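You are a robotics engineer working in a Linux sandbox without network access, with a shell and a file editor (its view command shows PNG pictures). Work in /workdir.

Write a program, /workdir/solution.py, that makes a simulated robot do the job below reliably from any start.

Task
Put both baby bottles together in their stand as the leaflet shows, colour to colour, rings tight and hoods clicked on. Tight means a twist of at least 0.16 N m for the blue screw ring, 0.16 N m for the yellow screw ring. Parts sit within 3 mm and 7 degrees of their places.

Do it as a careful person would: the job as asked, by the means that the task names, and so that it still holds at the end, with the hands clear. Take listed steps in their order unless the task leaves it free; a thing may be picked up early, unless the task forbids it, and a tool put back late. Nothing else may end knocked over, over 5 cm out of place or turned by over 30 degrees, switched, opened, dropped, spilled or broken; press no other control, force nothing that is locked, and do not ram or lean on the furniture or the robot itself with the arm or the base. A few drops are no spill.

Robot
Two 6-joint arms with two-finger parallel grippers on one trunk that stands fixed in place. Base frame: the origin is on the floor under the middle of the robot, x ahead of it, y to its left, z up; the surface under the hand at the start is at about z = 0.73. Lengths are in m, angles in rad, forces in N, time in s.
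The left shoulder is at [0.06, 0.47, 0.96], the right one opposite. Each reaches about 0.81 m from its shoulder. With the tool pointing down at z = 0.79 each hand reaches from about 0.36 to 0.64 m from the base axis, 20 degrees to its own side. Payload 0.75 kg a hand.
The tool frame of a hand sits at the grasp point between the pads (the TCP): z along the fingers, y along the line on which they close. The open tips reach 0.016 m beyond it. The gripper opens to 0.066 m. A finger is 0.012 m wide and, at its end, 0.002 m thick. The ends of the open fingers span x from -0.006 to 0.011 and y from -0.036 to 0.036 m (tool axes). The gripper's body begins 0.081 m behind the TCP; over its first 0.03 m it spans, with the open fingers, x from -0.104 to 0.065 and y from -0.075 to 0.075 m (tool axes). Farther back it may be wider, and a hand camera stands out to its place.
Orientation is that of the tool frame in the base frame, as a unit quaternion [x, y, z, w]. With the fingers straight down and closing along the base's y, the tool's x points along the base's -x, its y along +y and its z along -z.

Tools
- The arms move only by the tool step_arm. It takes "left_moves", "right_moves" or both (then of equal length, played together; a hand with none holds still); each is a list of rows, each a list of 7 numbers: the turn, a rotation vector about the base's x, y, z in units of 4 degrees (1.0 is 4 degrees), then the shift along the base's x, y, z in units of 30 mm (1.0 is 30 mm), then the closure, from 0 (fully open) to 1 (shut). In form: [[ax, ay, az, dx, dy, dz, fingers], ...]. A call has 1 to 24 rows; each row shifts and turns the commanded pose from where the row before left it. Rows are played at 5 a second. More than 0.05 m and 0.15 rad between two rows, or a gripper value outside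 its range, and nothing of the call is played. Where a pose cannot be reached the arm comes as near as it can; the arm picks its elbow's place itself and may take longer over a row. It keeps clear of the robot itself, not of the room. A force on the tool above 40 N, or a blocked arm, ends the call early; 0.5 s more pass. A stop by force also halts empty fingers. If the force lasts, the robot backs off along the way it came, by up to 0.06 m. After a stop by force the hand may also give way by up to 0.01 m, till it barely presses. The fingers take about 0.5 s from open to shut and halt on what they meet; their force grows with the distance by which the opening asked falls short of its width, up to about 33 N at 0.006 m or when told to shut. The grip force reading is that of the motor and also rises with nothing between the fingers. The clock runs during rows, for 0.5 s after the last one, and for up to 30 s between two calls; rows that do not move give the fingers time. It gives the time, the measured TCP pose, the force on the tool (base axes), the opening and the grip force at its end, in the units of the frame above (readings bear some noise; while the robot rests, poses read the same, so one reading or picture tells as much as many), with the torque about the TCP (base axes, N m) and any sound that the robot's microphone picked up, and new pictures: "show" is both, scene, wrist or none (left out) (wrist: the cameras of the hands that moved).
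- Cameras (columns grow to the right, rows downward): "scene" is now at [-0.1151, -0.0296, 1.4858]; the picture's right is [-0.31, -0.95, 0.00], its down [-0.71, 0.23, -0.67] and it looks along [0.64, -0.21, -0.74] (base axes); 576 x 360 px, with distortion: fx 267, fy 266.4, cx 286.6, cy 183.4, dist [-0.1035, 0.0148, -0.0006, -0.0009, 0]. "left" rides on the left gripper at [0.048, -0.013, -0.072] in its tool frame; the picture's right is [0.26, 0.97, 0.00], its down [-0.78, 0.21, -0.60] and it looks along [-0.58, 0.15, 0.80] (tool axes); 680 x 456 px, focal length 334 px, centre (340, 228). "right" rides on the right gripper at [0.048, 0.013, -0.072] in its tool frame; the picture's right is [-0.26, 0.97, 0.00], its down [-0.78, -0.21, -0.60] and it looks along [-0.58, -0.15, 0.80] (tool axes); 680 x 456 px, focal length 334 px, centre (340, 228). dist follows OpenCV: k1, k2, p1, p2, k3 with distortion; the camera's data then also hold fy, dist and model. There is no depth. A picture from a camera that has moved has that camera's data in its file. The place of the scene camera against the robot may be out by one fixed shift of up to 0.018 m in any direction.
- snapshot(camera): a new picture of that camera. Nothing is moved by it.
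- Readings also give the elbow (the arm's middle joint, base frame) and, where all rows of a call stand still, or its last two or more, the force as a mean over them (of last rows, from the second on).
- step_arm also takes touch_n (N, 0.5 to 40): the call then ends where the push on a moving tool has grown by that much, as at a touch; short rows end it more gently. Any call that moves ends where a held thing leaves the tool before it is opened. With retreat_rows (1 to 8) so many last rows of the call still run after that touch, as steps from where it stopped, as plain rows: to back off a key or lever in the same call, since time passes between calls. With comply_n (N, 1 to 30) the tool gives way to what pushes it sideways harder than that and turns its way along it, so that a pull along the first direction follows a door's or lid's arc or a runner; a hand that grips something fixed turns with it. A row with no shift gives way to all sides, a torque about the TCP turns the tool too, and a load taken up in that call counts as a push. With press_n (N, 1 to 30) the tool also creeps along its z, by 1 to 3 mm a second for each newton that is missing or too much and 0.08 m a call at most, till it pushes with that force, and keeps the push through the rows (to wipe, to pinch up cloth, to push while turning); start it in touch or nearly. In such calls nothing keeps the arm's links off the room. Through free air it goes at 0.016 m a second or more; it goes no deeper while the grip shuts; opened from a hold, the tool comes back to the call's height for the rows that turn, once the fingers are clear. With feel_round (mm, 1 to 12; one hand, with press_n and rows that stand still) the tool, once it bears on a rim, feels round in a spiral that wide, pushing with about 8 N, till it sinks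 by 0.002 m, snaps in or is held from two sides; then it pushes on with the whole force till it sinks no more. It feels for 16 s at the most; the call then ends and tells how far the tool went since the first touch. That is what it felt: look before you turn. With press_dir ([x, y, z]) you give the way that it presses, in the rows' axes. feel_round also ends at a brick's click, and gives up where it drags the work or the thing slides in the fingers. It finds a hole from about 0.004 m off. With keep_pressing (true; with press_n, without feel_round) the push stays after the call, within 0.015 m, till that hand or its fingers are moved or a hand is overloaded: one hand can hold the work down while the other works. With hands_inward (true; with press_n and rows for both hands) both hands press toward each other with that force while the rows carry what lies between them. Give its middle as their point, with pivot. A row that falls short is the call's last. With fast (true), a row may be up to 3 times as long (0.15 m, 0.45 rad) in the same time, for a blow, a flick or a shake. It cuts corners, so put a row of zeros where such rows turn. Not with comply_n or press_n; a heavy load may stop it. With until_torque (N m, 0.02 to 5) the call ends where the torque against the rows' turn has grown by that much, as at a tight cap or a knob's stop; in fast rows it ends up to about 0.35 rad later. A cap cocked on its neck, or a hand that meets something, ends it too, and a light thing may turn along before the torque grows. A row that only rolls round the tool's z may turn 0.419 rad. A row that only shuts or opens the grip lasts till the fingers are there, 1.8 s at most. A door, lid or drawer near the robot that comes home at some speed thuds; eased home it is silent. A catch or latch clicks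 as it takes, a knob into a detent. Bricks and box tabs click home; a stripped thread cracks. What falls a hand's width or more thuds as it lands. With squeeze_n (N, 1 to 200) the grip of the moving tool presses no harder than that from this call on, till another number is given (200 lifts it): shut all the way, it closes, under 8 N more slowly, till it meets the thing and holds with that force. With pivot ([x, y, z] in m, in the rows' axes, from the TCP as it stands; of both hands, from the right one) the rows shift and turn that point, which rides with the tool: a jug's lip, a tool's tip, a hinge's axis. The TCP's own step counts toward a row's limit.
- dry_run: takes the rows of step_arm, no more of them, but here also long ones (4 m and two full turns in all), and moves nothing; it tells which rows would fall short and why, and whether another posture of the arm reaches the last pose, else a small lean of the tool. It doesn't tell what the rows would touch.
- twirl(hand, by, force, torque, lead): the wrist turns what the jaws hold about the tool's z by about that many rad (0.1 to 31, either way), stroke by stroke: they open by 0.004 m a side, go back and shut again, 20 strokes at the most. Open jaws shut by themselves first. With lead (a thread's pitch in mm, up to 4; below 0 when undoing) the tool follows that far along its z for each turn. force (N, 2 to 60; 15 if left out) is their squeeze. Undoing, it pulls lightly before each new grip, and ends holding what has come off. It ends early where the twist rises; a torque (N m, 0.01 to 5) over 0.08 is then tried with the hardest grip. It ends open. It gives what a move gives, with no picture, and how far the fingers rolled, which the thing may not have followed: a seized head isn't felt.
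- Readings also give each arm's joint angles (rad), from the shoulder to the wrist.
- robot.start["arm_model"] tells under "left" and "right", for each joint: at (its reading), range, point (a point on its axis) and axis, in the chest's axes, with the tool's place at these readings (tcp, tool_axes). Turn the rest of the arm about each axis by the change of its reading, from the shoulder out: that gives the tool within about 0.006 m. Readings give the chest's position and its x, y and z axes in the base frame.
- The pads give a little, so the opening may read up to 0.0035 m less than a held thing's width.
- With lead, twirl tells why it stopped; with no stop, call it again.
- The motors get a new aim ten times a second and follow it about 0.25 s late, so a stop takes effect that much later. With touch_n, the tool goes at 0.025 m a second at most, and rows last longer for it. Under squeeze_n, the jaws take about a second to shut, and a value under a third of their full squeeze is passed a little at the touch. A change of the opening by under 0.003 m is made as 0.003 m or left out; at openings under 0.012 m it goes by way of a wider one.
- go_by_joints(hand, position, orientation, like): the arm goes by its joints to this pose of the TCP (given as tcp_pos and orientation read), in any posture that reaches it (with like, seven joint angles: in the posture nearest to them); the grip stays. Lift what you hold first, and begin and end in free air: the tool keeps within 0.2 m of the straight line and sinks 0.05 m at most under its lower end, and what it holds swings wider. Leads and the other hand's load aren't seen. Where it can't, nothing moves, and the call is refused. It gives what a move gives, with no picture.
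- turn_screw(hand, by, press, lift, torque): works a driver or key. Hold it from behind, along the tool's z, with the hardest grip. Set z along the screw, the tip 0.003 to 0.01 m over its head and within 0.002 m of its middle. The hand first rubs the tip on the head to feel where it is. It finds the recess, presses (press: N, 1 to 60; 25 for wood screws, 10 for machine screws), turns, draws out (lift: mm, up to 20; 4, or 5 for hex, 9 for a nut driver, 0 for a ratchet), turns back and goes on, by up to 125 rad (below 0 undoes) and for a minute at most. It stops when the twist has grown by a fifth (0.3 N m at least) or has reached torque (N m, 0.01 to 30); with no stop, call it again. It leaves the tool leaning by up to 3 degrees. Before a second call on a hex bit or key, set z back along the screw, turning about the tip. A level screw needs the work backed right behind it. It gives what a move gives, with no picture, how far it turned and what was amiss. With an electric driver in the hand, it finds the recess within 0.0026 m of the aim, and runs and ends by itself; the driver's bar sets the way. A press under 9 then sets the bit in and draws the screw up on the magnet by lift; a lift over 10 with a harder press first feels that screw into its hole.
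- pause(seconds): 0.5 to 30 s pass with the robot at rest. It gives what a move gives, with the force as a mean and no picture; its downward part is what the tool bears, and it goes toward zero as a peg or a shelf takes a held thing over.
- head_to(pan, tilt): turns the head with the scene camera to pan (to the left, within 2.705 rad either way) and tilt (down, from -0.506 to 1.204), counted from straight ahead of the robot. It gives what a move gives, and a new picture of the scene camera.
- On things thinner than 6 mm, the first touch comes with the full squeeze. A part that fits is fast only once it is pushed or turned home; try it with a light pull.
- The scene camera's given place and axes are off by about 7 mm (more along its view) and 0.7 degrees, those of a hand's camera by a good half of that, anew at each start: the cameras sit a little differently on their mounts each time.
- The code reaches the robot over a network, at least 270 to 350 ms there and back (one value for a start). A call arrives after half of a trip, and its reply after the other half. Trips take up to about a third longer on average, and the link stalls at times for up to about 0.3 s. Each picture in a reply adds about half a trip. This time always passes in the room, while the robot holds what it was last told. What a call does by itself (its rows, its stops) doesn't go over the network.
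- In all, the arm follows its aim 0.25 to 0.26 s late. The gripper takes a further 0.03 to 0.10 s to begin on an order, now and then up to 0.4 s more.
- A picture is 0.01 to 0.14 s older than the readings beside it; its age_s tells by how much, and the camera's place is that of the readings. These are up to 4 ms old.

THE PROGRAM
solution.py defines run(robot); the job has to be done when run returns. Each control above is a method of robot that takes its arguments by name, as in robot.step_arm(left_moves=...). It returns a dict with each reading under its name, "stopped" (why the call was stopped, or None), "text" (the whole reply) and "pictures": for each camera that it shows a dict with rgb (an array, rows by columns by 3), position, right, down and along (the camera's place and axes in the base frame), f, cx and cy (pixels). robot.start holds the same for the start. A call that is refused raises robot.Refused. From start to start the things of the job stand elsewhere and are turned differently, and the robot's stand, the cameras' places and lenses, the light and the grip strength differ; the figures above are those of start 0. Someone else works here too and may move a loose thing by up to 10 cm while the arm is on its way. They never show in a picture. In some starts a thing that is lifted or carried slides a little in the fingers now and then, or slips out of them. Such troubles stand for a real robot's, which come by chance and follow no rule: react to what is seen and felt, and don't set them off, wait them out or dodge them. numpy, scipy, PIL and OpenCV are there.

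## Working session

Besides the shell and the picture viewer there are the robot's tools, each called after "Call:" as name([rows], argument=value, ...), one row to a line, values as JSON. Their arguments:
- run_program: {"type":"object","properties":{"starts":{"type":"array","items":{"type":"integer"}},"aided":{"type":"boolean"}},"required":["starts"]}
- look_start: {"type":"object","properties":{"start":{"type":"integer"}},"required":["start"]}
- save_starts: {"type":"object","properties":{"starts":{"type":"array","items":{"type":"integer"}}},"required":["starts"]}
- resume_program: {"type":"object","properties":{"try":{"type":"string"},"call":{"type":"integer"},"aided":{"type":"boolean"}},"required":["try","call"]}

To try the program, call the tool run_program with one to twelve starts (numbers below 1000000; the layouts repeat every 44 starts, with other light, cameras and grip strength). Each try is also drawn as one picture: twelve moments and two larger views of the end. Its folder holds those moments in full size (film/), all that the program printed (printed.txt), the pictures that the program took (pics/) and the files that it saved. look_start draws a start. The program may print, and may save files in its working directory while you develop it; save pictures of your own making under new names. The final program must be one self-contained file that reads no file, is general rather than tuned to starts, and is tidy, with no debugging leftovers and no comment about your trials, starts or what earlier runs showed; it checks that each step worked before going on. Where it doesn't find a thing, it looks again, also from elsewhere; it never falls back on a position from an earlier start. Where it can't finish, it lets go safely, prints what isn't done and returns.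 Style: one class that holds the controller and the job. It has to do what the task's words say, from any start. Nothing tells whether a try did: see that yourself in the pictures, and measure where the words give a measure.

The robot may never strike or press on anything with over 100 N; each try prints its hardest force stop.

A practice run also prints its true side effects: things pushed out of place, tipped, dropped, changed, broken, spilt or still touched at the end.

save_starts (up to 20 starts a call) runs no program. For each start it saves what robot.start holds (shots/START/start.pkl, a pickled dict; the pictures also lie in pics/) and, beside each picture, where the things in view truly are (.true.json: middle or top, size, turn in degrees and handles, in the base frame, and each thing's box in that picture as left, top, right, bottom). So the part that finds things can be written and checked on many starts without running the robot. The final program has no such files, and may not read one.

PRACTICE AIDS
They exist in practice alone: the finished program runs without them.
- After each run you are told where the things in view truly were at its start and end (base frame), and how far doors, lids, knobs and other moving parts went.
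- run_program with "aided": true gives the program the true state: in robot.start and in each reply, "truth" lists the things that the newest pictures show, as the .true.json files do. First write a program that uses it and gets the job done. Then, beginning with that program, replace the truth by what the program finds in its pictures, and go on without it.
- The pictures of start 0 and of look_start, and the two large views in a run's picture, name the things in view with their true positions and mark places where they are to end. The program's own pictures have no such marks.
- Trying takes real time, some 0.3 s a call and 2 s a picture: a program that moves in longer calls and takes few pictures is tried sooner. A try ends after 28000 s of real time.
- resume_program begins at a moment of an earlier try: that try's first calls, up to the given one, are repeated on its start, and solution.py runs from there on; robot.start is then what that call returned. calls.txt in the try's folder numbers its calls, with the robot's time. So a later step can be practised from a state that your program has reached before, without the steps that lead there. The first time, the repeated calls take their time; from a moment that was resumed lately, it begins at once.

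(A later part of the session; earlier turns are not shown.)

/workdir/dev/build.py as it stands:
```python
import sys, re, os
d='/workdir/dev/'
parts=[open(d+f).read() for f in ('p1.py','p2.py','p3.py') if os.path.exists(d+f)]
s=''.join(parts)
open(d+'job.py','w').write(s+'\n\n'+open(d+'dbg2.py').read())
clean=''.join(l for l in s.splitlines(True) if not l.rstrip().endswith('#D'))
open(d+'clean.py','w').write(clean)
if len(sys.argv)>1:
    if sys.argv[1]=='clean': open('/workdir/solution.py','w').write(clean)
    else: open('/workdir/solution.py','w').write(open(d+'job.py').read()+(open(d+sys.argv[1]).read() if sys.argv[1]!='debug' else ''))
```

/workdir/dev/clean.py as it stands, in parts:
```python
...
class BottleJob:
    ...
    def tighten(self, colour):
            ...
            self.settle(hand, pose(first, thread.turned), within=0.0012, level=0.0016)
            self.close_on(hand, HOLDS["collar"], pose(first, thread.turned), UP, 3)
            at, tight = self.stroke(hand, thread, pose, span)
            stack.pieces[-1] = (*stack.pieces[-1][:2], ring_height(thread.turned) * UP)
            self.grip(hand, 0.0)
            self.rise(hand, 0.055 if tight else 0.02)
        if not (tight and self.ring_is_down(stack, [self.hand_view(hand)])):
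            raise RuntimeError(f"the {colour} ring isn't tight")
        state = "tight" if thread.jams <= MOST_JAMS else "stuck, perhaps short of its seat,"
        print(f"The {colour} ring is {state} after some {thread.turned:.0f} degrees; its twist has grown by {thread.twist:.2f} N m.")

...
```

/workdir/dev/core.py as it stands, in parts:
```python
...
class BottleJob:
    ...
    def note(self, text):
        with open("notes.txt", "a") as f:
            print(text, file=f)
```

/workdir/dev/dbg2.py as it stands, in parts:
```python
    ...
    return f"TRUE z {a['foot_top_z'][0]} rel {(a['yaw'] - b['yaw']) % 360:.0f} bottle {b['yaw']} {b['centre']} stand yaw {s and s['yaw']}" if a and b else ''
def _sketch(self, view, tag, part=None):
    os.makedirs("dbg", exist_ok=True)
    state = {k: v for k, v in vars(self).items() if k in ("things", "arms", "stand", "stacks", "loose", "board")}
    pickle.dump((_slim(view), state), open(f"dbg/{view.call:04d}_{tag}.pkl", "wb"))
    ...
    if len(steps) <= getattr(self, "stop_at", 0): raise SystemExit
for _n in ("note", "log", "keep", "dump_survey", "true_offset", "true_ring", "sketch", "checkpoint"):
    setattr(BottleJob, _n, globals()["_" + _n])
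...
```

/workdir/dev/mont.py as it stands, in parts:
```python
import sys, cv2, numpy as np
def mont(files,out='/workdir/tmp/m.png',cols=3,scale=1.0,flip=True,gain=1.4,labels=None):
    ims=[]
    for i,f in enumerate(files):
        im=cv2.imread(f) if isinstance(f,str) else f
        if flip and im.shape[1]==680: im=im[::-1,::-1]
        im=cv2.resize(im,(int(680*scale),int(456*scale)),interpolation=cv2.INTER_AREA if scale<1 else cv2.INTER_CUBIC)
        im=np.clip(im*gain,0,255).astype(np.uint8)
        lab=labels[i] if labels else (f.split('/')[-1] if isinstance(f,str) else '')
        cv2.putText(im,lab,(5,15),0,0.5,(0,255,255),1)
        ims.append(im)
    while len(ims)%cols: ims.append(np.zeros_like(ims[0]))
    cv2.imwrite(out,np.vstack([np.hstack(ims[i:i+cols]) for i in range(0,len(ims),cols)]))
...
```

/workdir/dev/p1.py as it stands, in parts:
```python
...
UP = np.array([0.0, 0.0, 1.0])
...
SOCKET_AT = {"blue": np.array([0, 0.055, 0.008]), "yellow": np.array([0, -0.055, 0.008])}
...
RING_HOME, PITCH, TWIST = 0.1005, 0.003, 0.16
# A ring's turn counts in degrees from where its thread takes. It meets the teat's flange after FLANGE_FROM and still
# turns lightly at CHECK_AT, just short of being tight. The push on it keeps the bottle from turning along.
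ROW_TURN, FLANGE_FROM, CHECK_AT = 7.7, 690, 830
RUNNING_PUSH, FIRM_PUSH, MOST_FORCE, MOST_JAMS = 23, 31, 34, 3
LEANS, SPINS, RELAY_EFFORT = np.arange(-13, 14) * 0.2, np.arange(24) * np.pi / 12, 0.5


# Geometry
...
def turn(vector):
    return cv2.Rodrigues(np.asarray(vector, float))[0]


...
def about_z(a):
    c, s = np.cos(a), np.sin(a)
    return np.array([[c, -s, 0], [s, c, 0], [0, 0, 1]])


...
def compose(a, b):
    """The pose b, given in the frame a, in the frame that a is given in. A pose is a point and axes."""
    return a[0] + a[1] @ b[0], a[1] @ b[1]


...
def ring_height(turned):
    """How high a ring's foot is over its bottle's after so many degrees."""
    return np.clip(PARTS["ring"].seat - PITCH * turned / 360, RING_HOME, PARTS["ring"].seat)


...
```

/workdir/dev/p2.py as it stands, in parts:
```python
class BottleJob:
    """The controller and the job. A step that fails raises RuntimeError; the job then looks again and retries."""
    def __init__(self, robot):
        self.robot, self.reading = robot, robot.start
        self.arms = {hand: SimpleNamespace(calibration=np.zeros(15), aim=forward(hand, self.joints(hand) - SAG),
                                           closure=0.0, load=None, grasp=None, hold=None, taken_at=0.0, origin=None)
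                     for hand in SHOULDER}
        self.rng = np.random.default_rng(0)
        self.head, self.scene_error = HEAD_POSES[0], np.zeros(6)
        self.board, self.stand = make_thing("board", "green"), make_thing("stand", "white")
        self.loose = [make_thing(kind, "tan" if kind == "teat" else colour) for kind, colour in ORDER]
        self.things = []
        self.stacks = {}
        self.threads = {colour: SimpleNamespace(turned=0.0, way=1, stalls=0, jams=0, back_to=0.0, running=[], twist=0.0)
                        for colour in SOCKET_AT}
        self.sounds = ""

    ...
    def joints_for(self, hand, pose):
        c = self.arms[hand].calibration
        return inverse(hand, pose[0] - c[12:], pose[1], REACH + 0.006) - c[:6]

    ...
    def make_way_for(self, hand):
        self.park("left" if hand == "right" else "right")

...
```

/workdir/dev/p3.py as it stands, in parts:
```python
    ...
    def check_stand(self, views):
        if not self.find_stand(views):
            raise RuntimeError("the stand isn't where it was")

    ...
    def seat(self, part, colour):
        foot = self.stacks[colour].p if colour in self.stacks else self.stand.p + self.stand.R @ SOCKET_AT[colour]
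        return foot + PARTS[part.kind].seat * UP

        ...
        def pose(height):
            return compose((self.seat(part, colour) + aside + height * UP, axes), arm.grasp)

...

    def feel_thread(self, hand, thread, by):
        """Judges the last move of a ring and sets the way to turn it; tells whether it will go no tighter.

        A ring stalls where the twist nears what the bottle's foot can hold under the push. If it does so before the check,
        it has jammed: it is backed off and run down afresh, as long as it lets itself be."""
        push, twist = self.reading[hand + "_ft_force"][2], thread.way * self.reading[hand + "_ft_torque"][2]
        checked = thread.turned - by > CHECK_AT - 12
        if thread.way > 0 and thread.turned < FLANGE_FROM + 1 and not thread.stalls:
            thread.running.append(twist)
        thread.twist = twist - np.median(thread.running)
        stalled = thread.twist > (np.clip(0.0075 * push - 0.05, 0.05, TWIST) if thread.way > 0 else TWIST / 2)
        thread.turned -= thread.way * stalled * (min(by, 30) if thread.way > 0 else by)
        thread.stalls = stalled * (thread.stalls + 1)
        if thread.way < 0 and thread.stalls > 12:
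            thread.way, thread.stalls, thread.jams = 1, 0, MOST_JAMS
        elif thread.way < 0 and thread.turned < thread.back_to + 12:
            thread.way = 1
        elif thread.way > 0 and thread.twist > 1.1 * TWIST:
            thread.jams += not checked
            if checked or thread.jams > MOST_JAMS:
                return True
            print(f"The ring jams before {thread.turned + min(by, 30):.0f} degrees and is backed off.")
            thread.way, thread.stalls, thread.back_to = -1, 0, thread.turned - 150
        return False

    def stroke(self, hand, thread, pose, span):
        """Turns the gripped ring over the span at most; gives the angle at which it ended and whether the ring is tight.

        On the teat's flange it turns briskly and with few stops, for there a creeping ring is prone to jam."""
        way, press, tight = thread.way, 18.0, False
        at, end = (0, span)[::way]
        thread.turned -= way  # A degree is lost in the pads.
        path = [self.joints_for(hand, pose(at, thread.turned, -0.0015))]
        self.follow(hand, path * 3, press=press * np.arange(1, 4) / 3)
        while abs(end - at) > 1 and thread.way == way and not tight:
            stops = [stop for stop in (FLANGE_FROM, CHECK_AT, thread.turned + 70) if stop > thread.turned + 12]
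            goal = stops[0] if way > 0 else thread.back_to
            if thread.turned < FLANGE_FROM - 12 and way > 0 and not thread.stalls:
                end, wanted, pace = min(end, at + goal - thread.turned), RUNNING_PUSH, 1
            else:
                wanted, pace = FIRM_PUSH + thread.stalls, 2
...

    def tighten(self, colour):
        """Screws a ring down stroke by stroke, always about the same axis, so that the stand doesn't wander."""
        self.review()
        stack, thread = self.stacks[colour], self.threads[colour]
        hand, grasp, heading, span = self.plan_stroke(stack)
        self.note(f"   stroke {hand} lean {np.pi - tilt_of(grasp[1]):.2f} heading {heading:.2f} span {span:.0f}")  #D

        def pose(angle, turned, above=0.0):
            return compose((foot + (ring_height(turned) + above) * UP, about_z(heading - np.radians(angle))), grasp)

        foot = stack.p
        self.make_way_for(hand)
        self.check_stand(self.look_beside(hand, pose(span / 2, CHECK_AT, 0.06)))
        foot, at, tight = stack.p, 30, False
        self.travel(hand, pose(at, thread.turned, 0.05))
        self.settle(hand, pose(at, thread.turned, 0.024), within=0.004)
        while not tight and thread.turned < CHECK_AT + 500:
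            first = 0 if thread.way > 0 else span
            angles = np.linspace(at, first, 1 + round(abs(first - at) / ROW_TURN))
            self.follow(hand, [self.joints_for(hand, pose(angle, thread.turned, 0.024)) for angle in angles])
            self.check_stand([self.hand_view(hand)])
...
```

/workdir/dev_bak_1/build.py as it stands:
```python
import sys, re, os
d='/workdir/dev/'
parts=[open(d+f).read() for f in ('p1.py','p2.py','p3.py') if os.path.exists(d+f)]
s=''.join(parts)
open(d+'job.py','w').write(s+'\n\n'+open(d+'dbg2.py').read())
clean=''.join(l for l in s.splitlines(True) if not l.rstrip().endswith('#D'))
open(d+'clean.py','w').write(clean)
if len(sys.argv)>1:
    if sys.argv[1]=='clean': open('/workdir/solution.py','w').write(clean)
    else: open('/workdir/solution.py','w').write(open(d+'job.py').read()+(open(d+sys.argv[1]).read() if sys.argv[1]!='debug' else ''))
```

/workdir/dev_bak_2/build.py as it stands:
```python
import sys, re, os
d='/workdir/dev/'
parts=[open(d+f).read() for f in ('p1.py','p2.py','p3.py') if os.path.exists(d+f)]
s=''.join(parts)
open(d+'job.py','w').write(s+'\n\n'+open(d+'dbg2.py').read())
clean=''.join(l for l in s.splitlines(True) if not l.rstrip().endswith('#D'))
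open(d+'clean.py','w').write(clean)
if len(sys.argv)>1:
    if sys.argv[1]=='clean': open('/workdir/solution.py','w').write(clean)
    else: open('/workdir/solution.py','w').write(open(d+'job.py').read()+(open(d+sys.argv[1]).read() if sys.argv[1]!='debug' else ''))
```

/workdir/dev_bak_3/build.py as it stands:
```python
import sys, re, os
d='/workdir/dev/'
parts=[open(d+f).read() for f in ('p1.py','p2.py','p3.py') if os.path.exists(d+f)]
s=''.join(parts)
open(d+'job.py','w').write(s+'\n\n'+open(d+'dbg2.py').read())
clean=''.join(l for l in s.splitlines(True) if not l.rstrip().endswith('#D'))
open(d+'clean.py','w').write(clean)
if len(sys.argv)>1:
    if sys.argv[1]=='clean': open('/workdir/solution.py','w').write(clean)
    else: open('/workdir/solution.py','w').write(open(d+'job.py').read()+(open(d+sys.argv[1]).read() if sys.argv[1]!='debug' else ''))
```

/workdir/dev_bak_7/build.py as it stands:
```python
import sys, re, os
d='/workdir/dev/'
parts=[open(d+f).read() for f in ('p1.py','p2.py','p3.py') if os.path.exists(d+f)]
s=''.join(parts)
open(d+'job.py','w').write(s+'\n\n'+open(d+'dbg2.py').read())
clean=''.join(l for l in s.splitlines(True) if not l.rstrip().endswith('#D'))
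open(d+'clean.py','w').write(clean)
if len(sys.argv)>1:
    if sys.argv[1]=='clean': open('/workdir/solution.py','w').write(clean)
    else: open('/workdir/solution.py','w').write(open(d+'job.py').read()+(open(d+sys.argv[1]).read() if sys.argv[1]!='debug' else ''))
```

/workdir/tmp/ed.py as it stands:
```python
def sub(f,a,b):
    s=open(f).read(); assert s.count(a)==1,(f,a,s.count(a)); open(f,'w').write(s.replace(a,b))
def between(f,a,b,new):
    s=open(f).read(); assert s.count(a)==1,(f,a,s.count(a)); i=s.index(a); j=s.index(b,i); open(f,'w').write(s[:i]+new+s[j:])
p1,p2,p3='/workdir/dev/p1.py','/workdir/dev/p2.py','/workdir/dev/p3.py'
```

```bash
cd /workdir && for r in runs/0[4-7]*; do n=$(grep -cE "(by|turn) -[0-9]" $r/notes.txt 2>/dev/null); m=$(grep -cE "(by|turn|back) -[0-9]" $r/printed.txt 2>/dev/null); [ "${n:-0}" -gt 0 -o "${m:-0}" -gt 0 ] && echo $r $n $m; done; grep -hE "(by|turn) -[0-9]" runs/06[0-3]*/notes.txt runs/05*/notes.txt | cut -c1-230 | awk 'NR%4==0' | head -40
```

```text
runs/059_start21 78 0
runs/059_start9 11 0
runs/060_start8 14 0
runs/067_start102 10 10
runs/068_start102 10 10
runs/070_start102 0 16
runs/071_start102 29 29
runs/074_start102 0 10
      turn -2 F [7.3, -7.5, 32.7] T [0.16, -0.07, -0.33] want 32 press 26 count 735 rise 0.21 stalls 6
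      turn -2 F [-7.6, 12.6, 33.2] T [0.0, 0.03, -0.4] want 35 press 31 count 735 rise 0.28 stalls 10
      turn -2 F [8.1, -7.3, 32.7] T [0.21, 0.04, -0.37] want 35 press 25 count 737 rise 0.25 stalls 14
      turn -2 F [5.3, -4.9, 21.5] T [-0.01, 0.18, -0.23] want 22 press 17 count 685 rise 0.11 stalls 0
      turn -2 F [-3.1, 6.5, 23.7] T [-0.2, 0.01, -0.25] want 28 press 23 count 646 rise 0.13 stalls 2
      turn -2 F [-3.9, 9.0, 23.3] T [-0.22, 0.29, -0.14] want 22 press 20 count 616 rise 0.02 stalls 0
      turn -2 F [4.8, -4.7, 23.2] T [0.02, 0.17, -0.31] want 22 press 17 count 648 rise 0.19 stalls 1
      turn -2 F [6.2, -6.0, 27.0] T [0.13, 0.11, -0.28] want 28 press 22 count 625 rise 0.16 stalls 2
      turn -2 F [-4.3, 7.2, 22.1] T [-0.15, 0.2, -0.25] want 22 press 20 count 579 rise 0.13 stalls 1
      turn -2 F [8.6, -8.1, 30.0] T [0.08, 0.19, -0.3] want 31 press 24 count 581 rise 0.18 stalls 5
      turn -2 F [-2.4, 8.5, 31.5] T [-0.13, -0.01, -0.37] want 35 press 30 count 581 rise 0.25 stalls 9
      turn -2 F [4.4, -4.4, 24.4] T [0.11, 0.24, -0.16] want 22 press 17 count 522 rise 0.04 stalls 0
      turn -2 F [6.1, -4.7, 19.5] T [0.04, 0.08, -0.17] want 21 press 15 count 666 rise 0.05 stalls 0
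      turn -2 F [-1.8, 6.1, 21.8] T [-0.18, 0.09, -0.17] want 22 press 18 count 604 rise 0.05 stalls 0
      turn -2 F [7.6, -7.4, 22.0] T [-0.08, 0.23, -0.15] want 22 press 17 count 545 rise 0.03 stalls 0
      turn -2 F [6.7, -5.6, 20.4] T [-0.03, 0.05, -0.15] want 22 press 18 count 635 rise 0.02 stalls 0
      turn -2 F [-2.4, 4.4, 19.8] T [-0.11, 0.06, -0.13] want 22 press 20 count 574 rise 0.00 stalls 0
      turn -2 F [6.0, -5.5, 24.3] T [-0.01, 0.26, -0.13] want 22 press 17 count 514 rise 0.00 stalls 0
      turn -2 F [5.6, -4.1, 20.9] T [0.02, 0.12, -0.19] want 22 press 18 count 583 rise 0.05 stalls 0
      turn -2 F [-1.8, 5.6, 23.2] T [-0.17, 0.2, -0.17] want 22 press 22 count 545 rise 0.03 stalls 0
      turn -2 F [6.6, -6.1, 20.8] T [0.05, 0.25, -0.12] want 22 press 17 count 485 rise -0.02 stalls 0
      turn -2 F [5.0, -3.7, 21.7] T [0.01, 0.24, -0.11] want 22 press 16 count 531 rise -0.03 stalls 0
      turn -2 F [-2.2, 6.8, 22.4] T [-0.21, 0.07, -0.11] want 22 press 20 count 470 rise -0.03 stalls 0
      turn -2 F [6.0, -6.2, 26.9] T [-0.19, -0.18, -0.22] want 30 press 24 count 681 rise 0.08 stalls 0
      turn -2 F [5.7, -6.7, 23.9] T [0.06, 0.1, -0.17] want 22 press 17 count 621 rise 0.04 stalls 0
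```

```bash
cd /workdir && cp dev/p3.py dev/p3_v1.py && cp dev/p1.py dev/p1_v1.py && cp dev/p2.py dev/p2_v1.py && python3 - <<'EOF'
import sys; sys.path.insert(0,'/workdir/tmp')
from ed import *
between(p1,"# A ring's turn counts in degrees","LEANS, SPINS",'''# A ring's turn counts in degrees from where its thread takes. It meets the teat's flange after FLANGE_FROM and still
# turns lightly at CHECK_AT, just short of being tight. Its twist is felt at the STOPS; if it has stalled on the way to one,
# it is taken to stand at that one of the SNAGS. The push on it keeps the bottle from turning along.
STOPS, SNAGS = (690, 785, 830, 875), (690, 720, 825, 860)
FLANGE_FROM, HALFWAY, CHECK_AT, PAST_SEAT = STOPS
ROW_TURN, RUNNING_PUSH, FIRM_PUSH, MOST_FORCE, MOST_JAMS = 7.7, 23, 31, 34, 7
''')
sub(p2,'''        self.threads = {colour: SimpleNamespace(turned=0.0, way=1, stalls=0, jams=0, back_to=0.0, running=[], twist=0.0)
                        for colour in SOCKET_AT}''','''        self.threads = {colour: SimpleNamespace(turned=0.0, free_at=0.0, back_to=0.0, trusted_to=np.inf, way=1, stalls=0, jams=0,
                                                running=[], twist=0.0) for colour in SOCKET_AT}''')
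between(p3,"    def feel_thread(","    def tighten(",'''    def feel_thread(self, hand, thread, by):
        """Judges the last move of a ring and sets the way to turn it; tells whether it will go no tighter.

        A ring stalls where the twist nears what the bottle's foot can hold under the push. If it does so before the check,
        it has jammed, and is backed off and run down afresh. The count is then unsure, so it has to stall twice at its seat."""
        push, twist = self.reading[hand + "_ft_force"][2], thread.way * self.reading[hand + "_ft_torque"][2]
        if thread.way > 0 and thread.turned < FLANGE_FROM + 1 and not thread.stalls:
            thread.running.append(twist)
        thread.twist = twist - np.median(thread.running)
        checked = thread.free_at > CHECK_AT - 13
        if thread.twist < np.clip(0.0075 * push - 0.05, 0.05, TWIST):
            thread.free_at, thread.stalls = thread.turned, 0
        else:
            thread.turned -= thread.way * by * (thread.stalls > 0 or thread.way < 0)
            thread.stalls += 1
            thread.trusted_to = thread.trusted_to if checked or thread.way < 0 else 0
        if thread.way < 0 and thread.stalls > 12:
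            thread.way, thread.stalls, thread.jams = 1, 0, MOST_JAMS
        elif thread.way < 0 and thread.turned < thread.back_to + 12:
            thread.way = 1
        elif thread.way > 0 and thread.twist > 1.1 * TWIST:
            if checked and thread.free_at < thread.trusted_to:
                return True
            thread.jams += 1
            if thread.jams > MOST_JAMS:
                return True
            print(f"The ring stalls between {thread.free_at:.0f} and {thread.turned:.0f} degrees and is backed off.")
            thread.turned = min(thread.turned, np.interp(thread.turned, STOPS, SNAGS))
            thread.way, thread.stalls, thread.back_to = -1, 0, min(thread.turned - 70, HALFWAY - 10)
            thread.trusted_to = (PAST_SEAT - 5) * checked
        return False

    def rock(self, hand, pose, start, end, turned):
        """Loosens a ring that is stuck both ways: turns it back while its axis leans a little to each side in turn."""
        tilts = [turn(about_z(0.8 * i) @ [0.07, 0, 0]) for i in range(17)] + [np.eye(3)] * 2
        angles = np.r_[np.linspace(start, end, 18), end]
        self.follow(hand, [self.joints_for(hand, pose(angle, turned, 0.0, tilt)) for angle, tilt in zip(angles, tilts)],
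                    press=RUNNING_PUSH)
        self.note(f"      rock {end - start:.0f} F {self.reading[hand + '_ft_force']}")  #D

    def stroke(self, hand, thread, pose, span):
        """Turns the gripped ring over the span at most; gives the angle at which it ended and whether the ring is tight.

        On the teat's flange it turns briskly and with few stops, for there a creeping ring is prone to jam."""
        way, press, tight = thread.way, 18.0, False
        at, end = (0, span)[::way]
        thread.turned -= way  # A degree is lost in the pads.
        path = [self.joints_for(hand, pose(at, thread.turned, -0.0015))]
        self.follow(hand, path * 3, press=press * np.arange(1, 4) / 3)
        while abs(end - at) > 20 and thread.way == way and not tight:
            stops = [stop for stop in (*STOPS, thread.turned + 45) if stop > thread.turned + 12]
            goal = stops[0] if way > 0 else thread.back_to
            if thread.turned < FLANGE_FROM - 12 and way > 0 and not thread.stalls:
                end, wanted, pace = min(end, at + goal - thread.turned), RUNNING_PUSH, 1
            else:
                wanted, pace = FIRM_PUSH + thread.stalls, 2
            if way < 0 and thread.stalls:
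                start, at, press = at, max(20, at - 60), RUNNING_PUSH
                self.rock(hand, pose, start, at, thread.turned)
            by = min(abs(end - at), 25 if thread.stalls else abs(goal - thread.turned))
            force = self.reading[hand + "_ft_force"]
            press = max(3, press + min(0.8 * (wanted - force[2]), MOST_FORCE - np.linalg.norm(force)))
            path = [self.joints_for(hand, pose(at + angle, thread.turned + angle, -0.0015))
                    for angle in way * np.linspace(0, by, 1 + int(np.ceil(by / (pace * ROW_TURN) - 0.01)))]
            at, thread.turned = at + way * by, thread.turned + way * by
            self.follow(hand, path, press=press, fast=pace > 1)
            tight = self.feel_thread(hand, thread, by)
            self.note(f"      turn {way * by:.0f} F {force} -> {self.reading[hand + '_ft_force']} T {self.reading[hand + '_ft_torque']} want {wanted:.0f} press {press:.0f} count {thread.turned:.0f} rise {thread.twist:.2f} stalls {thread.stalls} {self.true_turn(thread)}")  #D
        self.follow(hand, path[-1:] * 3, press=press * np.array([2, 1, 0]) / 3)
        return at, tight

''')
sub(p3,'''        def pose(angle, turned, above=0.0):
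            return compose((foot + (ring_height(turned) + above) * UP, about_z(heading - np.radians(angle))), grasp)
''','''        def pose(angle, turned, above=0.0, tilt=np.eye(3)):
            p = foot + 0.05 * UP + (ring_height(turned) + above - 0.05) * tilt[:, 2]
            return compose((p, tilt @ about_z(heading - np.radians(angle))), grasp)
''')
sub(p3,'''        foot = stack.p
        self.make_way_for(hand)
        self.check_stand(self.look_beside''','''        foot, thread.trusted_to = stack.p, 0 if thread.turned else np.inf
        self.make_way_for(hand)
        self.check_stand(self.look_beside''')
s=open('dev/dbg2.py').read()
s=s.replace('def _sketch(','''def _true_turn(self, thread):
    colour = next(c for c, t in self.threads.items() if t is thread)
    self.truth = self.reading.get("truth")
    return self.true_ring(colour)[:36]
def _sketch(''').replace('"true_ring", ','"true_ring", "true_turn", ')
open('dev/dbg2.py','w').write(s)
EOF
python3 dev/build.py clean; grep -n "def ring_height" -A3 dev/p1.py
cat > tmp/mc3.py <<'EOF'
import sys,io,contextlib; sys.path.insert(0,'/workdir/dev')
import numpy as np, clean as c
from types import SimpleNamespace as NS
def trial(seed,sig,span,pcatch,verbose=False):
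    r=np.random.default_rng(seed)
    J=c.BottleJob.__new__(c.BottleJob)
    S=NS(a=r.normal(0,3),catch=None,two=False,spin=0.,grip=False,bias=0,strokes=0,seat=r.uniform(853,866),mu=r.uniform(.009,.0115),calls=0)
    bias=r.normal(0,sig*.7,40); bias=np.convolve(bias,np.ones(3)/3**.5,'same'); fb=r.uniform(4,8)-np.linspace(0,8,40).clip(0,4)+r.normal(0,1,40); off=r.normal(-.015,.015)
    J.threads={'blue':NS(turned=0.0, free_at=0.0, back_to=0.0, trusted_to=np.inf, way=1, stalls=0, jams=0, running=[], twist=0.0)}
    J.stacks={'blue':NS(p=np.zeros(3),pieces=[(0,0,0)])}
    for f in 'review make_way_for check_stand look_beside travel hand_view rise'.split(): setattr(J,f,lambda *a,**k:None)
    J.ring_is_down=lambda *a:True
    J.plan_stroke=lambda s:('left',(np.zeros(3),np.eye(3)),np.radians(100),span)
    J.joints_for=lambda h,p:100-np.degrees(np.arctan2(p[1][1,0],p[1][0,0]))
    def settle(h,p,**k): S.spin=J.joints_for(h,p)
    J.settle=settle
    def close(*a): S.grip=True; S.strokes+=1; S.lost=r.uniform(0,2.5)
    J.close_on=close; J.grip=lambda *a:setattr(S,'grip',False)
    places=np.array([704,711,713,714,716,728,732,760,812,820,824,835])
    def follow(h,path,press=0,fast=False):
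        if not S.grip: return
        T=0;F=0; S.calls+=1; rocking=len(path)==19 and not fast and path[0]>path[-1]
        for q,p in zip(path,np.broadcast_to(press,len(path))):
            d=q-S.spin; S.spin=q; i=int(round(q/c.ROW_TURN)); F=p+fb[i]; hold=S.mu*(F+r.normal(0,1.5))
            if rocking and r.random()<.028: S.two=False
            if abs(d)<1e-6: continue
            w=np.sign(d); d-=w*S.lost; S.lost=0
            need=.05+np.interp(S.a+d,[660,700,780,835,860],[0,-.015,.01,.06,.15])
            if S.catch is None and w>0 and need<hold:
                for x in places[(places>S.a)&(places<=S.a+d)]:
                    if r.random()<pcatch/12: S.catch=x; S.two=r.random()<.25; break
            lim=min(S.seat,S.catch or 999)
            if w<0 and S.two and S.catch: need=.9
            if need>hold: T=hold
            elif S.a+d>lim: S.a=lim; T=hold
            else:
                S.a+=d*(1-.05*(need/hold)**2); T=need
                if w<0: S.catch=None
            T=w*(T+.07+bias[i])+r.normal(0,sig*.7)+off
        J.reading={'left_ft_force':np.array([6,7,F+r.normal()]),'left_ft_torque':[0,0,T]}
        if verbose and abs(path[0]-path[-1])>0: print(f"   true {S.a:.0f} count {J.threads['blue'].turned:.0f} F {F:.0f} T {T:.2f} rows {len(path)} fast {fast} stroke {S.strokes}")
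    J.follow=follow
    try:
        with contextlib.redirect_stdout(sys.stdout if verbose else io.StringIO()): J.tighten('blue')
    except RuntimeError: return 0,0,S.strokes,9,0
    t=J.threads['blue']
    return S.a>=828,S.a>=845,S.strokes,t.jams,S.calls
if __name__=='__main__':
  trial(1,.03,123.2,0,True); trial(5,.03,138.6,1.5,True)
  for span in (53.9,92.4,138.6,200.2):
   for sig in (.025,.04):
    o=''
    for pc in (0,.3,1):
        R=np.array([trial(s,sig,span,pc) for s in range(150)],float)
        o+=' | ok %.3f %.3f str %.1f jams %.2f calls %.0f'%(*R.mean(0),)
    print(span,sig,o)
EOF
time python3 tmp/mc3.py
```

```text
126:def ring_height(turned):
127-    """How high a ring's foot is over its bottle's after so many degrees."""
128-    return np.clip(PARTS["ring"].seat - PITCH * turned / 360, RING_HOME, PARTS["ring"].seat)
129-
   true 122 count 122 F 20 T 0.05 rows 17 fast False stroke 1
   true 244 count 244 F 21 T 0.12 rows 17 fast False stroke 2
   true 366 count 367 F 20 T 0.09 rows 17 fast False stroke 3
   true 487 count 489 F 21 T 0.10 rows 17 fast False stroke 4
   true 607 count 611 F 20 T 0.11 rows 17 fast False stroke 5
   true 686 count 690 F 22 T 0.09 rows 12 fast False stroke 6
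   true 780 count 785 F 27 T 0.14 rows 8 fast True stroke 7
   true 807 count 812 F 28 T 0.15 rows 3 fast True stroke 7
   true 824 count 830 F 29 T 0.20 rows 3 fast True stroke 8
   true 865 count 875 F 31 T 0.35 rows 4 fast True stroke 8
The blue ring is tight after some 875 degrees; its twist has grown by 0.25 N m.
   true 133 count 138 F 20 T 0.08 rows 19 fast False stroke 1
   true 271 count 275 F 19 T 0.11 rows 19 fast False stroke 2
   true 409 count 413 F 20 T 0.14 rows 19 fast False stroke 3
   true 547 count 550 F 21 T 0.07 rows 19 fast False stroke 4
   true 684 count 688 F 20 T 0.06 rows 19 fast False stroke 5
   true 704 count 785 F 27 T 0.32 rows 8 fast True stroke 6
The ring stalls between 688 and 785 degrees and is backed off.
   true 633 count 650 F 30 T -0.16 rows 6 fast True stroke 7
   true 672 count 690 F 22 T 0.09 rows 7 fast False stroke 8
   true 768 count 785 F 29 T 0.10 rows 8 fast True stroke 9
   true 810 count 828 F 28 T 0.11 rows 4 fast True stroke 9
   true 856 count 875 F 30 T 0.27 rows 5 fast True stroke 10
The ring stalls between 828 and 875 degrees and is backed off.
   true 773 count 775 F 30 T -0.16 rows 7 fast True stroke 11
   true 827 count 830 F 27 T 0.17 rows 5 fast True stroke 12
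   true 864 count 875 F 29 T 0.28 rows 4 fast True stroke 12
The blue ring is tight after some 875 degrees; its twist has grown by 0.20 N m.
53.9 0.025  | ok 1.000 1.000 str 17.1 jams 0.00 calls 51 | ok 0.993 0.993 str 19.9 jams 0.67 calls 60 | ok 0.880 0.827 str 29.7 jams 2.87 calls 91
53.9 0.04  | ok 1.000 1.000 str 17.1 jams 0.00 calls 51 | ok 0.993 0.993 str 20.1 jams 0.67 calls 61 | ok 0.853 0.800 str 31.2 jams 3.17 calls 96
92.4 0.025  | ok 1.000 1.000 str 10.1 jams 0.01 calls 31 | ok 0.987 0.967 str 11.7 jams 0.55 calls 37 | ok 0.940 0.887 str 16.5 jams 1.98 calls 53
92.4 0.04  | ok 1.000 0.993 str 10.2 jams 0.07 calls 32 | ok 0.987 0.960 str 11.8 jams 0.61 calls 37 | ok 0.933 0.880 str 16.4 jams 1.91 calls 52
138.6 0.025  | ok 1.000 1.000 str 7.0 jams 0.00 calls 22 | ok 0.967 0.920 str 8.9 jams 0.76 calls 29 | ok 0.900 0.813 str 14.0 jams 2.77 calls 47
138.6 0.04  | ok 1.000 1.000 str 7.0 jams 0.00 calls 22 | ok 0.967 0.920 str 8.9 jams 0.77 calls 29 | ok 0.853 0.780 str 13.8 jams 2.70 calls 46
200.2 0.025  | ok 1.000 1.000 str 5.0 jams 0.00 calls 17 | ok 0.993 0.973 str 6.7 jams 0.67 calls 23 | ok 0.867 0.813 str 12.8 jams 3.03 calls 45
200.2 0.04  | ok 1.000 1.000 str 5.1 jams 0.05 calls 18 | ok 0.980 0.953 str 6.8 jams 0.70 calls 23 | ok 0.853 0.773 str 12.2 jams 2.82 calls 44
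real	0m34.426s
user	0m33.853s
sys	0m0.141s
```

```bash
cd /workdir && python3 - <<'EOF'
import sys; sys.path.insert(0,'/workdir/tmp')
from ed import *
sub(p1,"7.7, 23, 31, 34, 7","7.7, 23, 31, 34, 9")
sub(p2,'''free_at=0.0, back_to=0.0, trusted_to=np.inf, way=1, stalls=0, jams=0,
                                                running=[], twist=0.0) for colour in SOCKET_AT}''','''free_at=0.0, back_to=0.0, way=1, stalls=0, jams=0, running=[], twist=0.0,
                                                met_seat=False, seated=False) for colour in SOCKET_AT}''')
between(p3,"    def feel_thread(","    def rock(",'''    def feel_thread(self, hand, thread, by):
        """Judges the last move of a ring and sets the way to turn it; tells whether it will go no tighter.

        A ring stalls where the twist nears what the bottle's foot can hold under the push. It may only have jammed, so it is
        backed off and run down afresh till it stalls twice in a row at the same place past the check."""
        push, twist = self.reading[hand + "_ft_force"][2], thread.way * self.reading[hand + "_ft_torque"][2]
        if thread.way > 0 and thread.turned < FLANGE_FROM + 1 and not thread.stalls:
            thread.running.append(twist)
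        thread.twist = twist - np.median(thread.running)
        if thread.twist < np.clip(0.0075 * push - 0.05, 0.05, TWIST):
            thread.free_at, thread.stalls = thread.turned, 0
        else:
            thread.turned -= thread.way * by * (thread.stalls > 0 or thread.way < 0)
            thread.stalls += 1
        if thread.way < 0 and thread.stalls > 12:
            thread.way, thread.stalls, thread.jams = 1, 0, MOST_JAMS
        elif thread.way < 0 and thread.turned < thread.back_to + 12:
            thread.way = 1
        elif thread.way > 0 and thread.twist > 1.1 * TWIST:
            checked = thread.free_at > CHECK_AT - 13
            thread.seated = checked and thread.met_seat and thread.free_at < PAST_SEAT - 5
            if thread.seated or thread.jams == MOST_JAMS:
                return True
            print(f"The ring stalls between {thread.free_at:.0f} and {thread.turned:.0f} degrees and is backed off.")
            thread.turned = min(thread.turned, np.interp(thread.turned, STOPS, SNAGS))
            thread.way, thread.stalls, thread.back_to = -1, 0, thread.turned - 60
            thread.jams, thread.met_seat = thread.jams + 1, checked
        return False

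''')
sub(p3,'''        """Turns the gripped ring over the span at most; gives the angle at which it ended and whether the ring is tight.
''','''        """Turns the gripped ring within the span; gives the angle at which it ended and whether the ring is tight.
''')
sub(p3,'''        way, press, tight = thread.way, 18.0, False
        at, end = (0, span)[::way]
        thread.turned -= way  # A degree is lost in the pads.
''','''        ends, press, tight = {-1: 0, 1: span}, 18.0, False
        at = ends[-thread.way]
        thread.turned -= thread.way  # A degree is lost in the pads.
''')
sub(p3,'''        while abs(end - at) > 20 and thread.way == way and not tight:
            stops = [stop for stop in (*STOPS, thread.turned + 45) if stop > thread.turned + 12]
''','''        while abs(ends[thread.way] - at) > 20 and not tight:
            way, stops = thread.way, [stop for stop in (*STOPS, thread.turned + 45) if stop > thread.turned + 12]
''')
sub(p3,"end, wanted, pace = min(end, at + goal - thread.turned), RUNNING_PUSH, 1","ends[way], wanted, pace = min(span, at + goal - thread.turned), RUNNING_PUSH, 1")
sub(p3,"by = min(abs(end - at), 25","by = min(abs(ends[way] - at), 25")
sub(p3,"        foot, thread.trusted_to = stack.p, 0 if thread.turned else np.inf\n","        foot = stack.p\n")
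sub(p3,'"tight" if thread.jams <= MOST_JAMS else','"tight" if thread.seated else')
sub('tmp/mc3.py',"trusted_to=np.inf","met_seat=False, seated=False")
EOF
python3 dev/build.py clean; time python3 tmp/mc3.py; grep -E "count|turn -?[0-9]" runs/064_start1[01]/notes.txt | sed -E 's/F \[.*T \[/T [/; s/off \[.*\] TRUE/TRUE/' | cut -c1-150 | head -70
```

```text
   true 122 count 122 F 20 T 0.05 rows 17 fast False stroke 1
   true 244 count 244 F 21 T 0.12 rows 17 fast False stroke 2
   true 366 count 367 F 20 T 0.09 rows 17 fast False stroke 3
   true 487 count 489 F 21 T 0.10 rows 17 fast False stroke 4
   true 607 count 611 F 20 T 0.11 rows 17 fast False stroke 5
   true 686 count 690 F 22 T 0.09 rows 12 fast False stroke 6
   true 780 count 785 F 27 T 0.14 rows 8 fast True stroke 7
   true 807 count 812 F 28 T 0.15 rows 3 fast True stroke 7
   true 824 count 830 F 29 T 0.20 rows 3 fast True stroke 8
   true 865 count 875 F 31 T 0.35 rows 4 fast True stroke 8
The ring stalls between 830 and 875 degrees and is backed off.
   true 806 count 800 F 32 T -0.11 rows 5 fast True stroke 8
   true 836 count 830 F 32 T 0.18 rows 3 fast True stroke 8
   true 865 count 875 F 31 T 0.34 rows 4 fast True stroke 8
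The blue ring is tight after some 875 degrees; its twist has grown by 0.25 N m.
   true 133 count 138 F 20 T 0.08 rows 19 fast False stroke 1
   true 271 count 275 F 19 T 0.11 rows 19 fast False stroke 2
   true 409 count 413 F 20 T 0.14 rows 19 fast False stroke 3
   true 547 count 550 F 21 T 0.07 rows 19 fast False stroke 4
   true 684 count 688 F 20 T 0.06 rows 19 fast False stroke 5
   true 704 count 785 F 27 T 0.32 rows 8 fast True stroke 6
The ring stalls between 688 and 785 degrees and is backed off.
   true 644 count 660 F 30 T -0.17 rows 5 fast True stroke 6
   true 674 count 690 F 23 T 0.08 rows 5 fast False stroke 6
   true 711 count 785 F 28 T 0.34 rows 8 fast True stroke 7
The ring stalls between 690 and 785 degrees and is backed off.
   true 711 count 660 F 30 T -0.46 rows 5 fast True stroke 7
   true 711 count 720 F 26 T -0.35 rows 19 fast False stroke 7
   true 711 count 700 F 32 T -0.48 rows 3 fast True stroke 7
   true 707 count 721 F 26 T -0.19 rows 19 fast False stroke 8
   true 682 count 696 F 31 T -0.13 rows 3 fast True stroke 8
   true 647 count 660 F 34 T -0.15 rows 4 fast True stroke 8
   true 676 count 690 F 25 T 0.09 rows 5 fast False stroke 8
   true 714 count 785 F 30 T 0.32 rows 8 fast True stroke 9
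The ring stalls between 690 and 785 degrees and is backed off.
   true 714 count 660 F 31 T -0.46 rows 5 fast True stroke 9
   true 714 count 720 F 26 T -0.35 rows 19 fast False stroke 9
   true 714 count 700 F 32 T -0.46 rows 3 fast True stroke 9
   true 686 count 721 F 26 T -0.14 rows 19 fast False stroke 10
   true 661 count 696 F 30 T -0.16 rows 3 fast True stroke 10
   true 625 count 660 F 32 T -0.17 rows 4 fast True stroke 10
   true 655 count 690 F 25 T 0.12 rows 5 fast False stroke 10
   true 714 count 785 F 29 T 0.30 rows 8 fast True stroke 11
The ring stalls between 690 and 785 degrees and is backed off.
   true 654 count 660 F 33 T -0.14 rows 5 fast True stroke 11
   true 684 count 690 F 24 T 0.09 rows 5 fast False stroke 11
   true 714 count 785 F 29 T 0.31 rows 8 fast True stroke 12
The ring stalls between 690 and 785 degrees and is backed off.
   true 654 count 660 F 29 T -0.19 rows 5 fast True stroke 12
   true 684 count 690 F 24 T 0.08 rows 5 fast False stroke 12
   true 779 count 785 F 30 T 0.07 rows 8 fast True stroke 13
   true 821 count 828 F 27 T 0.12 rows 4 fast True stroke 13
   true 864 count 875 F 29 T 0.36 rows 5 fast True stroke 14
The ring stalls between 828 and 875 degrees and is backed off.
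   true 816 count 812 F 30 T -0.24 rows 5 fast True stroke 14
   true 820 count 830 F 32 T 0.30 rows 3 fast True stroke 14
The ring stalls between 812 and 830 degrees and is backed off.
   true 760 count 765 F 30 T -0.18 rows 5 fast True stroke 15
   true 780 count 785 F 32 T 0.06 rows 3 fast True stroke 15
   true 821 count 826 F 28 T 0.12 rows 4 fast True stroke 15
   true 864 count 875 F 30 T 0.31 rows 5 fast True stroke 16
The ring stalls between 826 and 875 degrees and is backed off.
   true 814 count 810 F 29 T -0.23 rows 5 fast True stroke 16
   true 834 count 830 F 29 T 0.13 rows 3 fast True stroke 16
   true 864 count 875 F 32 T 0.33 rows 4 fast True stroke 16
The blue ring is tight after some 875 degrees; its twist has grown by 0.24 N m.
53.9 0.025  | ok 1.000 1.000 str 20.2 jams 1.05 calls 63 | ok 0.987 0.953 str 21.5 jams 1.62 calls 69 | ok 0.933 0.880 str 25.6 jams 3.51 calls 86
53.9 0.04  | ok 1.000 1.000 str 20.9 jams 1.26 calls 66 | ok 0.980 0.947 str 22.0 jams 1.77 calls 70 | ok 0.893 0.847 str 25.9 jams 3.49 calls 87
92.4 0.025  | ok 1.000 1.000 str 10.6 jams 1.02 calls 36 | ok 1.000 0.967 str 11.6 jams 1.63 calls 41 | ok 0.947 0.887 str 13.7 jams 2.95 calls 51
92.4 0.04  | ok 1.000 1.000 str 11.2 jams 1.19 calls 38 | ok 0.987 0.967 str 12.3 jams 1.79 calls 44 | ok 0.933 0.867 str 14.2 jams 3.07 calls 53
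138.6 0.025  | ok 1.000 1.000 str 7.1 jams 1.03 calls 25 | ok 0.987 0.953 str 7.9 jams 1.74 calls 31 | ok 0.933 0.880 str 9.9 jams 3.25 calls 42
138.6 0.04  | ok 0.993 0.993 str 7.3 jams 1.19 calls 27 | ok 0.987 0.967 str 8.2 jams 1.88 calls 33 | ok 0.920 0.853 str 10.1 jams 3.17 calls 43
200.2 0.025  | ok 1.000 1.000 str 5.1 jams 1.01 calls 20 | ok 1.000 0.987 str 5.7 jams 1.63 calls 24 | ok 0.973 0.853 str 7.7 jams 3.24 calls 36
200.2 0.04  | ok 1.000 1.000 str 5.4 jams 1.19 calls 23 | ok 0.987 0.973 str 6.0 jams 1.73 calls 26 | ok 0.927 0.780 str 7.5 jams 3.16 calls 35
runs/064_start10/notes.txt:   count 0 TRUE z 0.855 rel 131 bottle 135.0 [0.501, 0.04, 0.804] stand yaw -90.0
runs/064_start10/notes.txt:      turn 108 T [0.04, -0.11, 0.15] want 23 press 17 count 106 rise 0.00 stalls 0
runs/064_start10/notes.txt:   count 106 TRUE z 0.854 rel 24 bottle 134.0 [0.5, 0.04, 0.804] stand yaw -90.0
runs/064_start10/notes.txt:      turn 108 T [0.01, -0.33, 0.12] want 23 press 17 count 212 rise -0.02 stalls 0
runs/064_start10/notes.txt:   count 212 TRUE z 0.853 rel 278 bottle 133.0 [0.5, 0.04, 0.804] stand yaw -90.0
runs/064_start10/notes.txt:      turn 108 T [0.03, -0.29, 0.18] want 23 press 15 count 317 rise 0.03 stalls 0
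runs/064_start10/notes.txt:   count 317 TRUE z 0.852 rel 170 bottle 133.0 [0.5, 0.04, 0.804] stand yaw -90.0
runs/064_start10/notes.txt:      turn 108 T [0.0, -0.22, 0.15] want 23 press 17 count 423 rise 0.00 stalls 0
runs/064_start10/notes.txt:   count 423 TRUE z 0.851 rel 62 bottle 133.0 [0.499, 0.04, 0.804] stand yaw -90.0
runs/064_start10/notes.txt:      turn 108 T [-0.07, -0.33, 0.16] want 23 press 19 count 529 rise 0.01 stalls 0
runs/064_start10/notes.txt:   count 529 TRUE z 0.851 rel 314 bottle 133.0 [0.5, 0.039, 0.804] stand yaw -90.0
runs/064_start10/notes.txt:      turn 108 T [0.05, -0.19, 0.1] want 23 press 17 count 635 rise -0.05 stalls 0
runs/064_start10/notes.txt:   count 635 TRUE z 0.85 rel 207 bottle 132.0 [0.499, 0.039, 0.804] stand yaw -90.0
runs/064_start10/notes.txt:      turn 57 T [0.22, -0.07, 0.07] want 23 press 18 count 690 rise -0.08 stalls 0
runs/064_start10/notes.txt:   count 690 TRUE z 0.849 rel 150 bottle 132.0 [0.499, 0.04, 0.804] stand yaw -90.0
runs/064_start10/notes.txt:      turn 108 T [0.03, -0.09, 0.16] want 31 press 23 count 796 rise 0.01 stalls 0
runs/064_start10/notes.txt:   count 796 TRUE z 0.849 rel 44 bottle 133.0 [0.5, 0.041, 0.804] stand yaw -90.0
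runs/064_start10/notes.txt:      turn 28 T [0.08, -0.06, 0.11] want 31 press 24 count 822 rise -0.04 stalls 0
runs/064_start10/notes.txt:      turn 70 T [0.09, -0.11, 0.41] want 31 press 26 count 862 rise 0.26 stalls 1
runs/064_start10/notes.txt:   count 0 TRUE z 0.855 rel 200 bottle -147.0 [0.499, -0.069, 0.804] stand yaw -90.0
runs/064_start10/notes.txt:      turn 108 T [0.1, -0.05, 0.14] want 23 press 19 count 106 rise 0.00 stalls 0
runs/064_start10/notes.txt:   count 106 TRUE z 0.854 rel 93 bottle -148.0 [0.5, -0.07, 0.804] stand yaw -90.0
runs/064_start10/notes.txt:      turn 108 T [0.18, -0.02, 0.13] want 23 press 19 count 212 rise -0.01 stalls 0
runs/064_start10/notes.txt:   count 212 TRUE z 0.853 rel 346 bottle -150.0 [0.499, -0.071, 0.804] stand yaw -90.0
runs/064_start10/notes.txt:      turn 108 T [0.27, 0.03, 0.13] want 23 press 17 count 317 rise 0.00 stalls 0
runs/064_start10/notes.txt:   count 317 TRUE z 0.852 rel 238 bottle -150.0 [0.499, -0.071, 0.804] stand yaw -90.0
runs/064_start10/notes.txt:      turn 108 T [0.3, -0.04, 0.12] want 23 press 18 count 423 rise -0.01 stalls 0
runs/064_start10/notes.txt:   count 423 TRUE z 0.851 rel 132 bottle -152.0 [0.5, -0.071, 0.804] stand yaw -90.0
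runs/064_start10/notes.txt:      turn 108 T [0.15, -0.07, 0.12] want 23 press 16 count 529 rise -0.01 stalls 0
runs/064_start10/notes.txt:   count 529 TRUE z 0.851 rel 25 bottle -152.0 [0.5, -0.071, 0.804] stand yaw -90.0
runs/064_start10/notes.txt:      turn 108 T [0.17, 0.05, 0.09] want 23 press 19 count 635 rise -0.04 stalls 0
runs/064_start10/notes.txt:   count 635 TRUE z 0.85 rel 277 bottle -153.0 [0.5, -0.072, 0.804] stand yaw -90.0
runs/064_start10/notes.txt:      turn 57 T [-0.15, 0.13, 0.11] want 23 press 16 count 690 rise -0.01 stalls 0
runs/064_start10/notes.txt:   count 690 TRUE z 0.849 rel 220 bottle -154.0 [0.499, -0.072, 0.804] stand yaw -90.0
runs/064_start10/notes.txt:      turn 108 T [0.37, -0.01, 0.2] want 31 press 25 count 796 rise 0.08 stalls 0
runs/064_start10/notes.txt:   count 796 TRUE z 0.849 rel 115 bottle -156.0 [0.499, -0.072, 0.804] stand yaw -90.0
runs/064_start10/notes.txt:      turn 28 T [-0.02, 0.28, 0.17] want 31 press 23 count 822 rise 0.05 stalls 0
runs/064_start10/notes.txt:      turn 70 T [0.16, 0.03, 0.34] want 31 press 25 count 862 rise 0.22 stalls 1
runs/064_start11/notes.txt:   count 0 TRUE z 0.855 rel 15 bottle -176.0 [0.451, -0.013, 0.804] stand yaw -89.0
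runs/064_start11/notes.txt:      turn 108 T [0.27, -0.07, 0.13] want 23 press 18 count 106 rise 0.00 stalls 0
runs/064_start11/notes.txt:   count 106 TRUE z 0.854 rel 268 bottle -177.0 [0.451, -0.013, 0.804] stand yaw -89.0
runs/064_start11/notes.txt:      turn 108 T [0.23, -0.07, 0.14] want 23 press 16 count 212 rise 0.01 stalls 0
runs/064_start11/notes.txt:   count 212 TRUE z 0.853 rel 161 bottle -178.0 [0.451, -0.013, 0.804] stand yaw -89.0
runs/064_start11/notes.txt:      turn 108 T [0.26, -0.08, 0.14] want 23 press 20 count 317 rise 0.00 stalls 0
runs/064_start11/notes.txt:   count 317 TRUE z 0.852 rel 54 bottle -178.0 [0.451, -0.014, 0.804] stand yaw -89.0
runs/064_start11/notes.txt:      turn 108 T [0.24, -0.1, 0.09] want 23 press 16 count 423 rise -0.05 stalls 0
runs/064_start11/notes.txt:   count 423 TRUE z 0.851 rel 307 bottle -178.0 [0.451, -0.014, 0.804] stand yaw -89.0
runs/064_start11/notes.txt:      turn 108 T [0.18, -0.07, 0.13] want 23 press 19 count 529 rise 0.00 stalls 0
runs/064_start11/notes.txt:   count 529 TRUE z 0.851 rel 199 bottle -179.0 [0.451, -0.014, 0.804] stand yaw -89.0
runs/064_start11/notes.txt:      turn 108 T [0.22, -0.05, 0.1] want 23 press 19 count 635 rise -0.03 stalls 0
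runs/064_start11/notes.txt:   count 635 TRUE z 0.85 rel 91 bottle -179.0 [0.45, -0.014, 0.804] stand yaw -89.0
runs/064_start11/notes.txt:      turn 57 T [0.09, -0.03, 0.11] want 23 press 18 count 690 rise -0.02 stalls 0
runs/064_start11/notes.txt:   count 690 TRUE z 0.849 rel 35 bottle -180.0 [0.45, -0.014, 0.804] stand yaw -89.0
runs/064_start11/notes.txt:      turn 108 T [0.22, -0.08, 0.16] want 31 press 21 count 796 rise 0.03 stalls 0
runs/064_start11/notes.txt:   count 796 TRUE z 0.849 rel 293 bottle 175.0 [0.45, -0.014, 0.804] stand yaw -89.0
runs/064_start11/notes.txt:      turn 28 T [-0.01, 0.35, 0.15] want 31 press 22 count 822 rise 0.02 stalls 0
runs/064_start11/notes.txt:      turn 70 T [0.32, -0.02, 0.39] want 31 press 25 count 862 rise 0.26 stalls 1
runs/064_start11/notes.txt:   count 0 TRUE z 0.855 rel 170 bottle -49.0 [0.451, -0.124, 0.804] stand yaw -89.0
runs/064_start11/notes.txt:      turn 200 T [-0.15, 0.11, 0.2] want 23 press 16 count 198 rise 0.00 stalls 0
runs/064_start11/notes.txt:   count 198 TRUE z 0.853 rel 331 bottle -50.0 [0.451, -0.124, 0.804] stand yaw -89.0
runs/064_start11/notes.txt:      turn 200 T [0.05, 0.0, 0.16] want 23 press 17 count 396 rise -0.02 stalls 0
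runs/064_start11/notes.txt:   count 396 TRUE z 0.852 rel 132 bottle -52.0 [0.451, -0.124, 0.804] stand yaw -89.0
runs/064_start11/notes.txt:      turn 200 T [0.0, 0.02, 0.16] want 23 press 18 count 595 rise 0.00 stalls 0
runs/064_start11/notes.txt:   count 595 TRUE z 0.85 rel 293 bottle -53.0 [0.451, -0.125, 0.804] stand yaw -89.0
runs/064_start11/notes.txt:      turn 97 T [0.04, -0.02, 0.12] want 23 press 16 count 690 rise -0.04 stalls 0
runs/064_start11/notes.txt:   count 690 TRUE z 0.849 rel 197 bottle -54.0 [0.451, -0.125, 0.804] stand yaw -89.0
runs/064_start11/notes.txt:      turn 134 T [0.0, -0.04, 0.16] want 31 press 22 count 822 rise 0.00 stalls 0
runs/064_start11/notes.txt:      turn 66 T [-0.12, 0.22, 0.29] want 31 press 27 count 888 rise 0.13 stalls 0
runs/064_start11/notes.txt:   count 888 TRUE z 0.849 rel 24 bottle -80.0 [0.451, -0.124, 0.804] stand yaw -90.0
runs/064_start11/notes.txt:      turn 70 T [-0.03, -0.22, 0.41] want 31 press 26 count 926 rise 0.25 stalls 1
real	0m36.990s
user	0m36.753s
sys	0m0.053s
```

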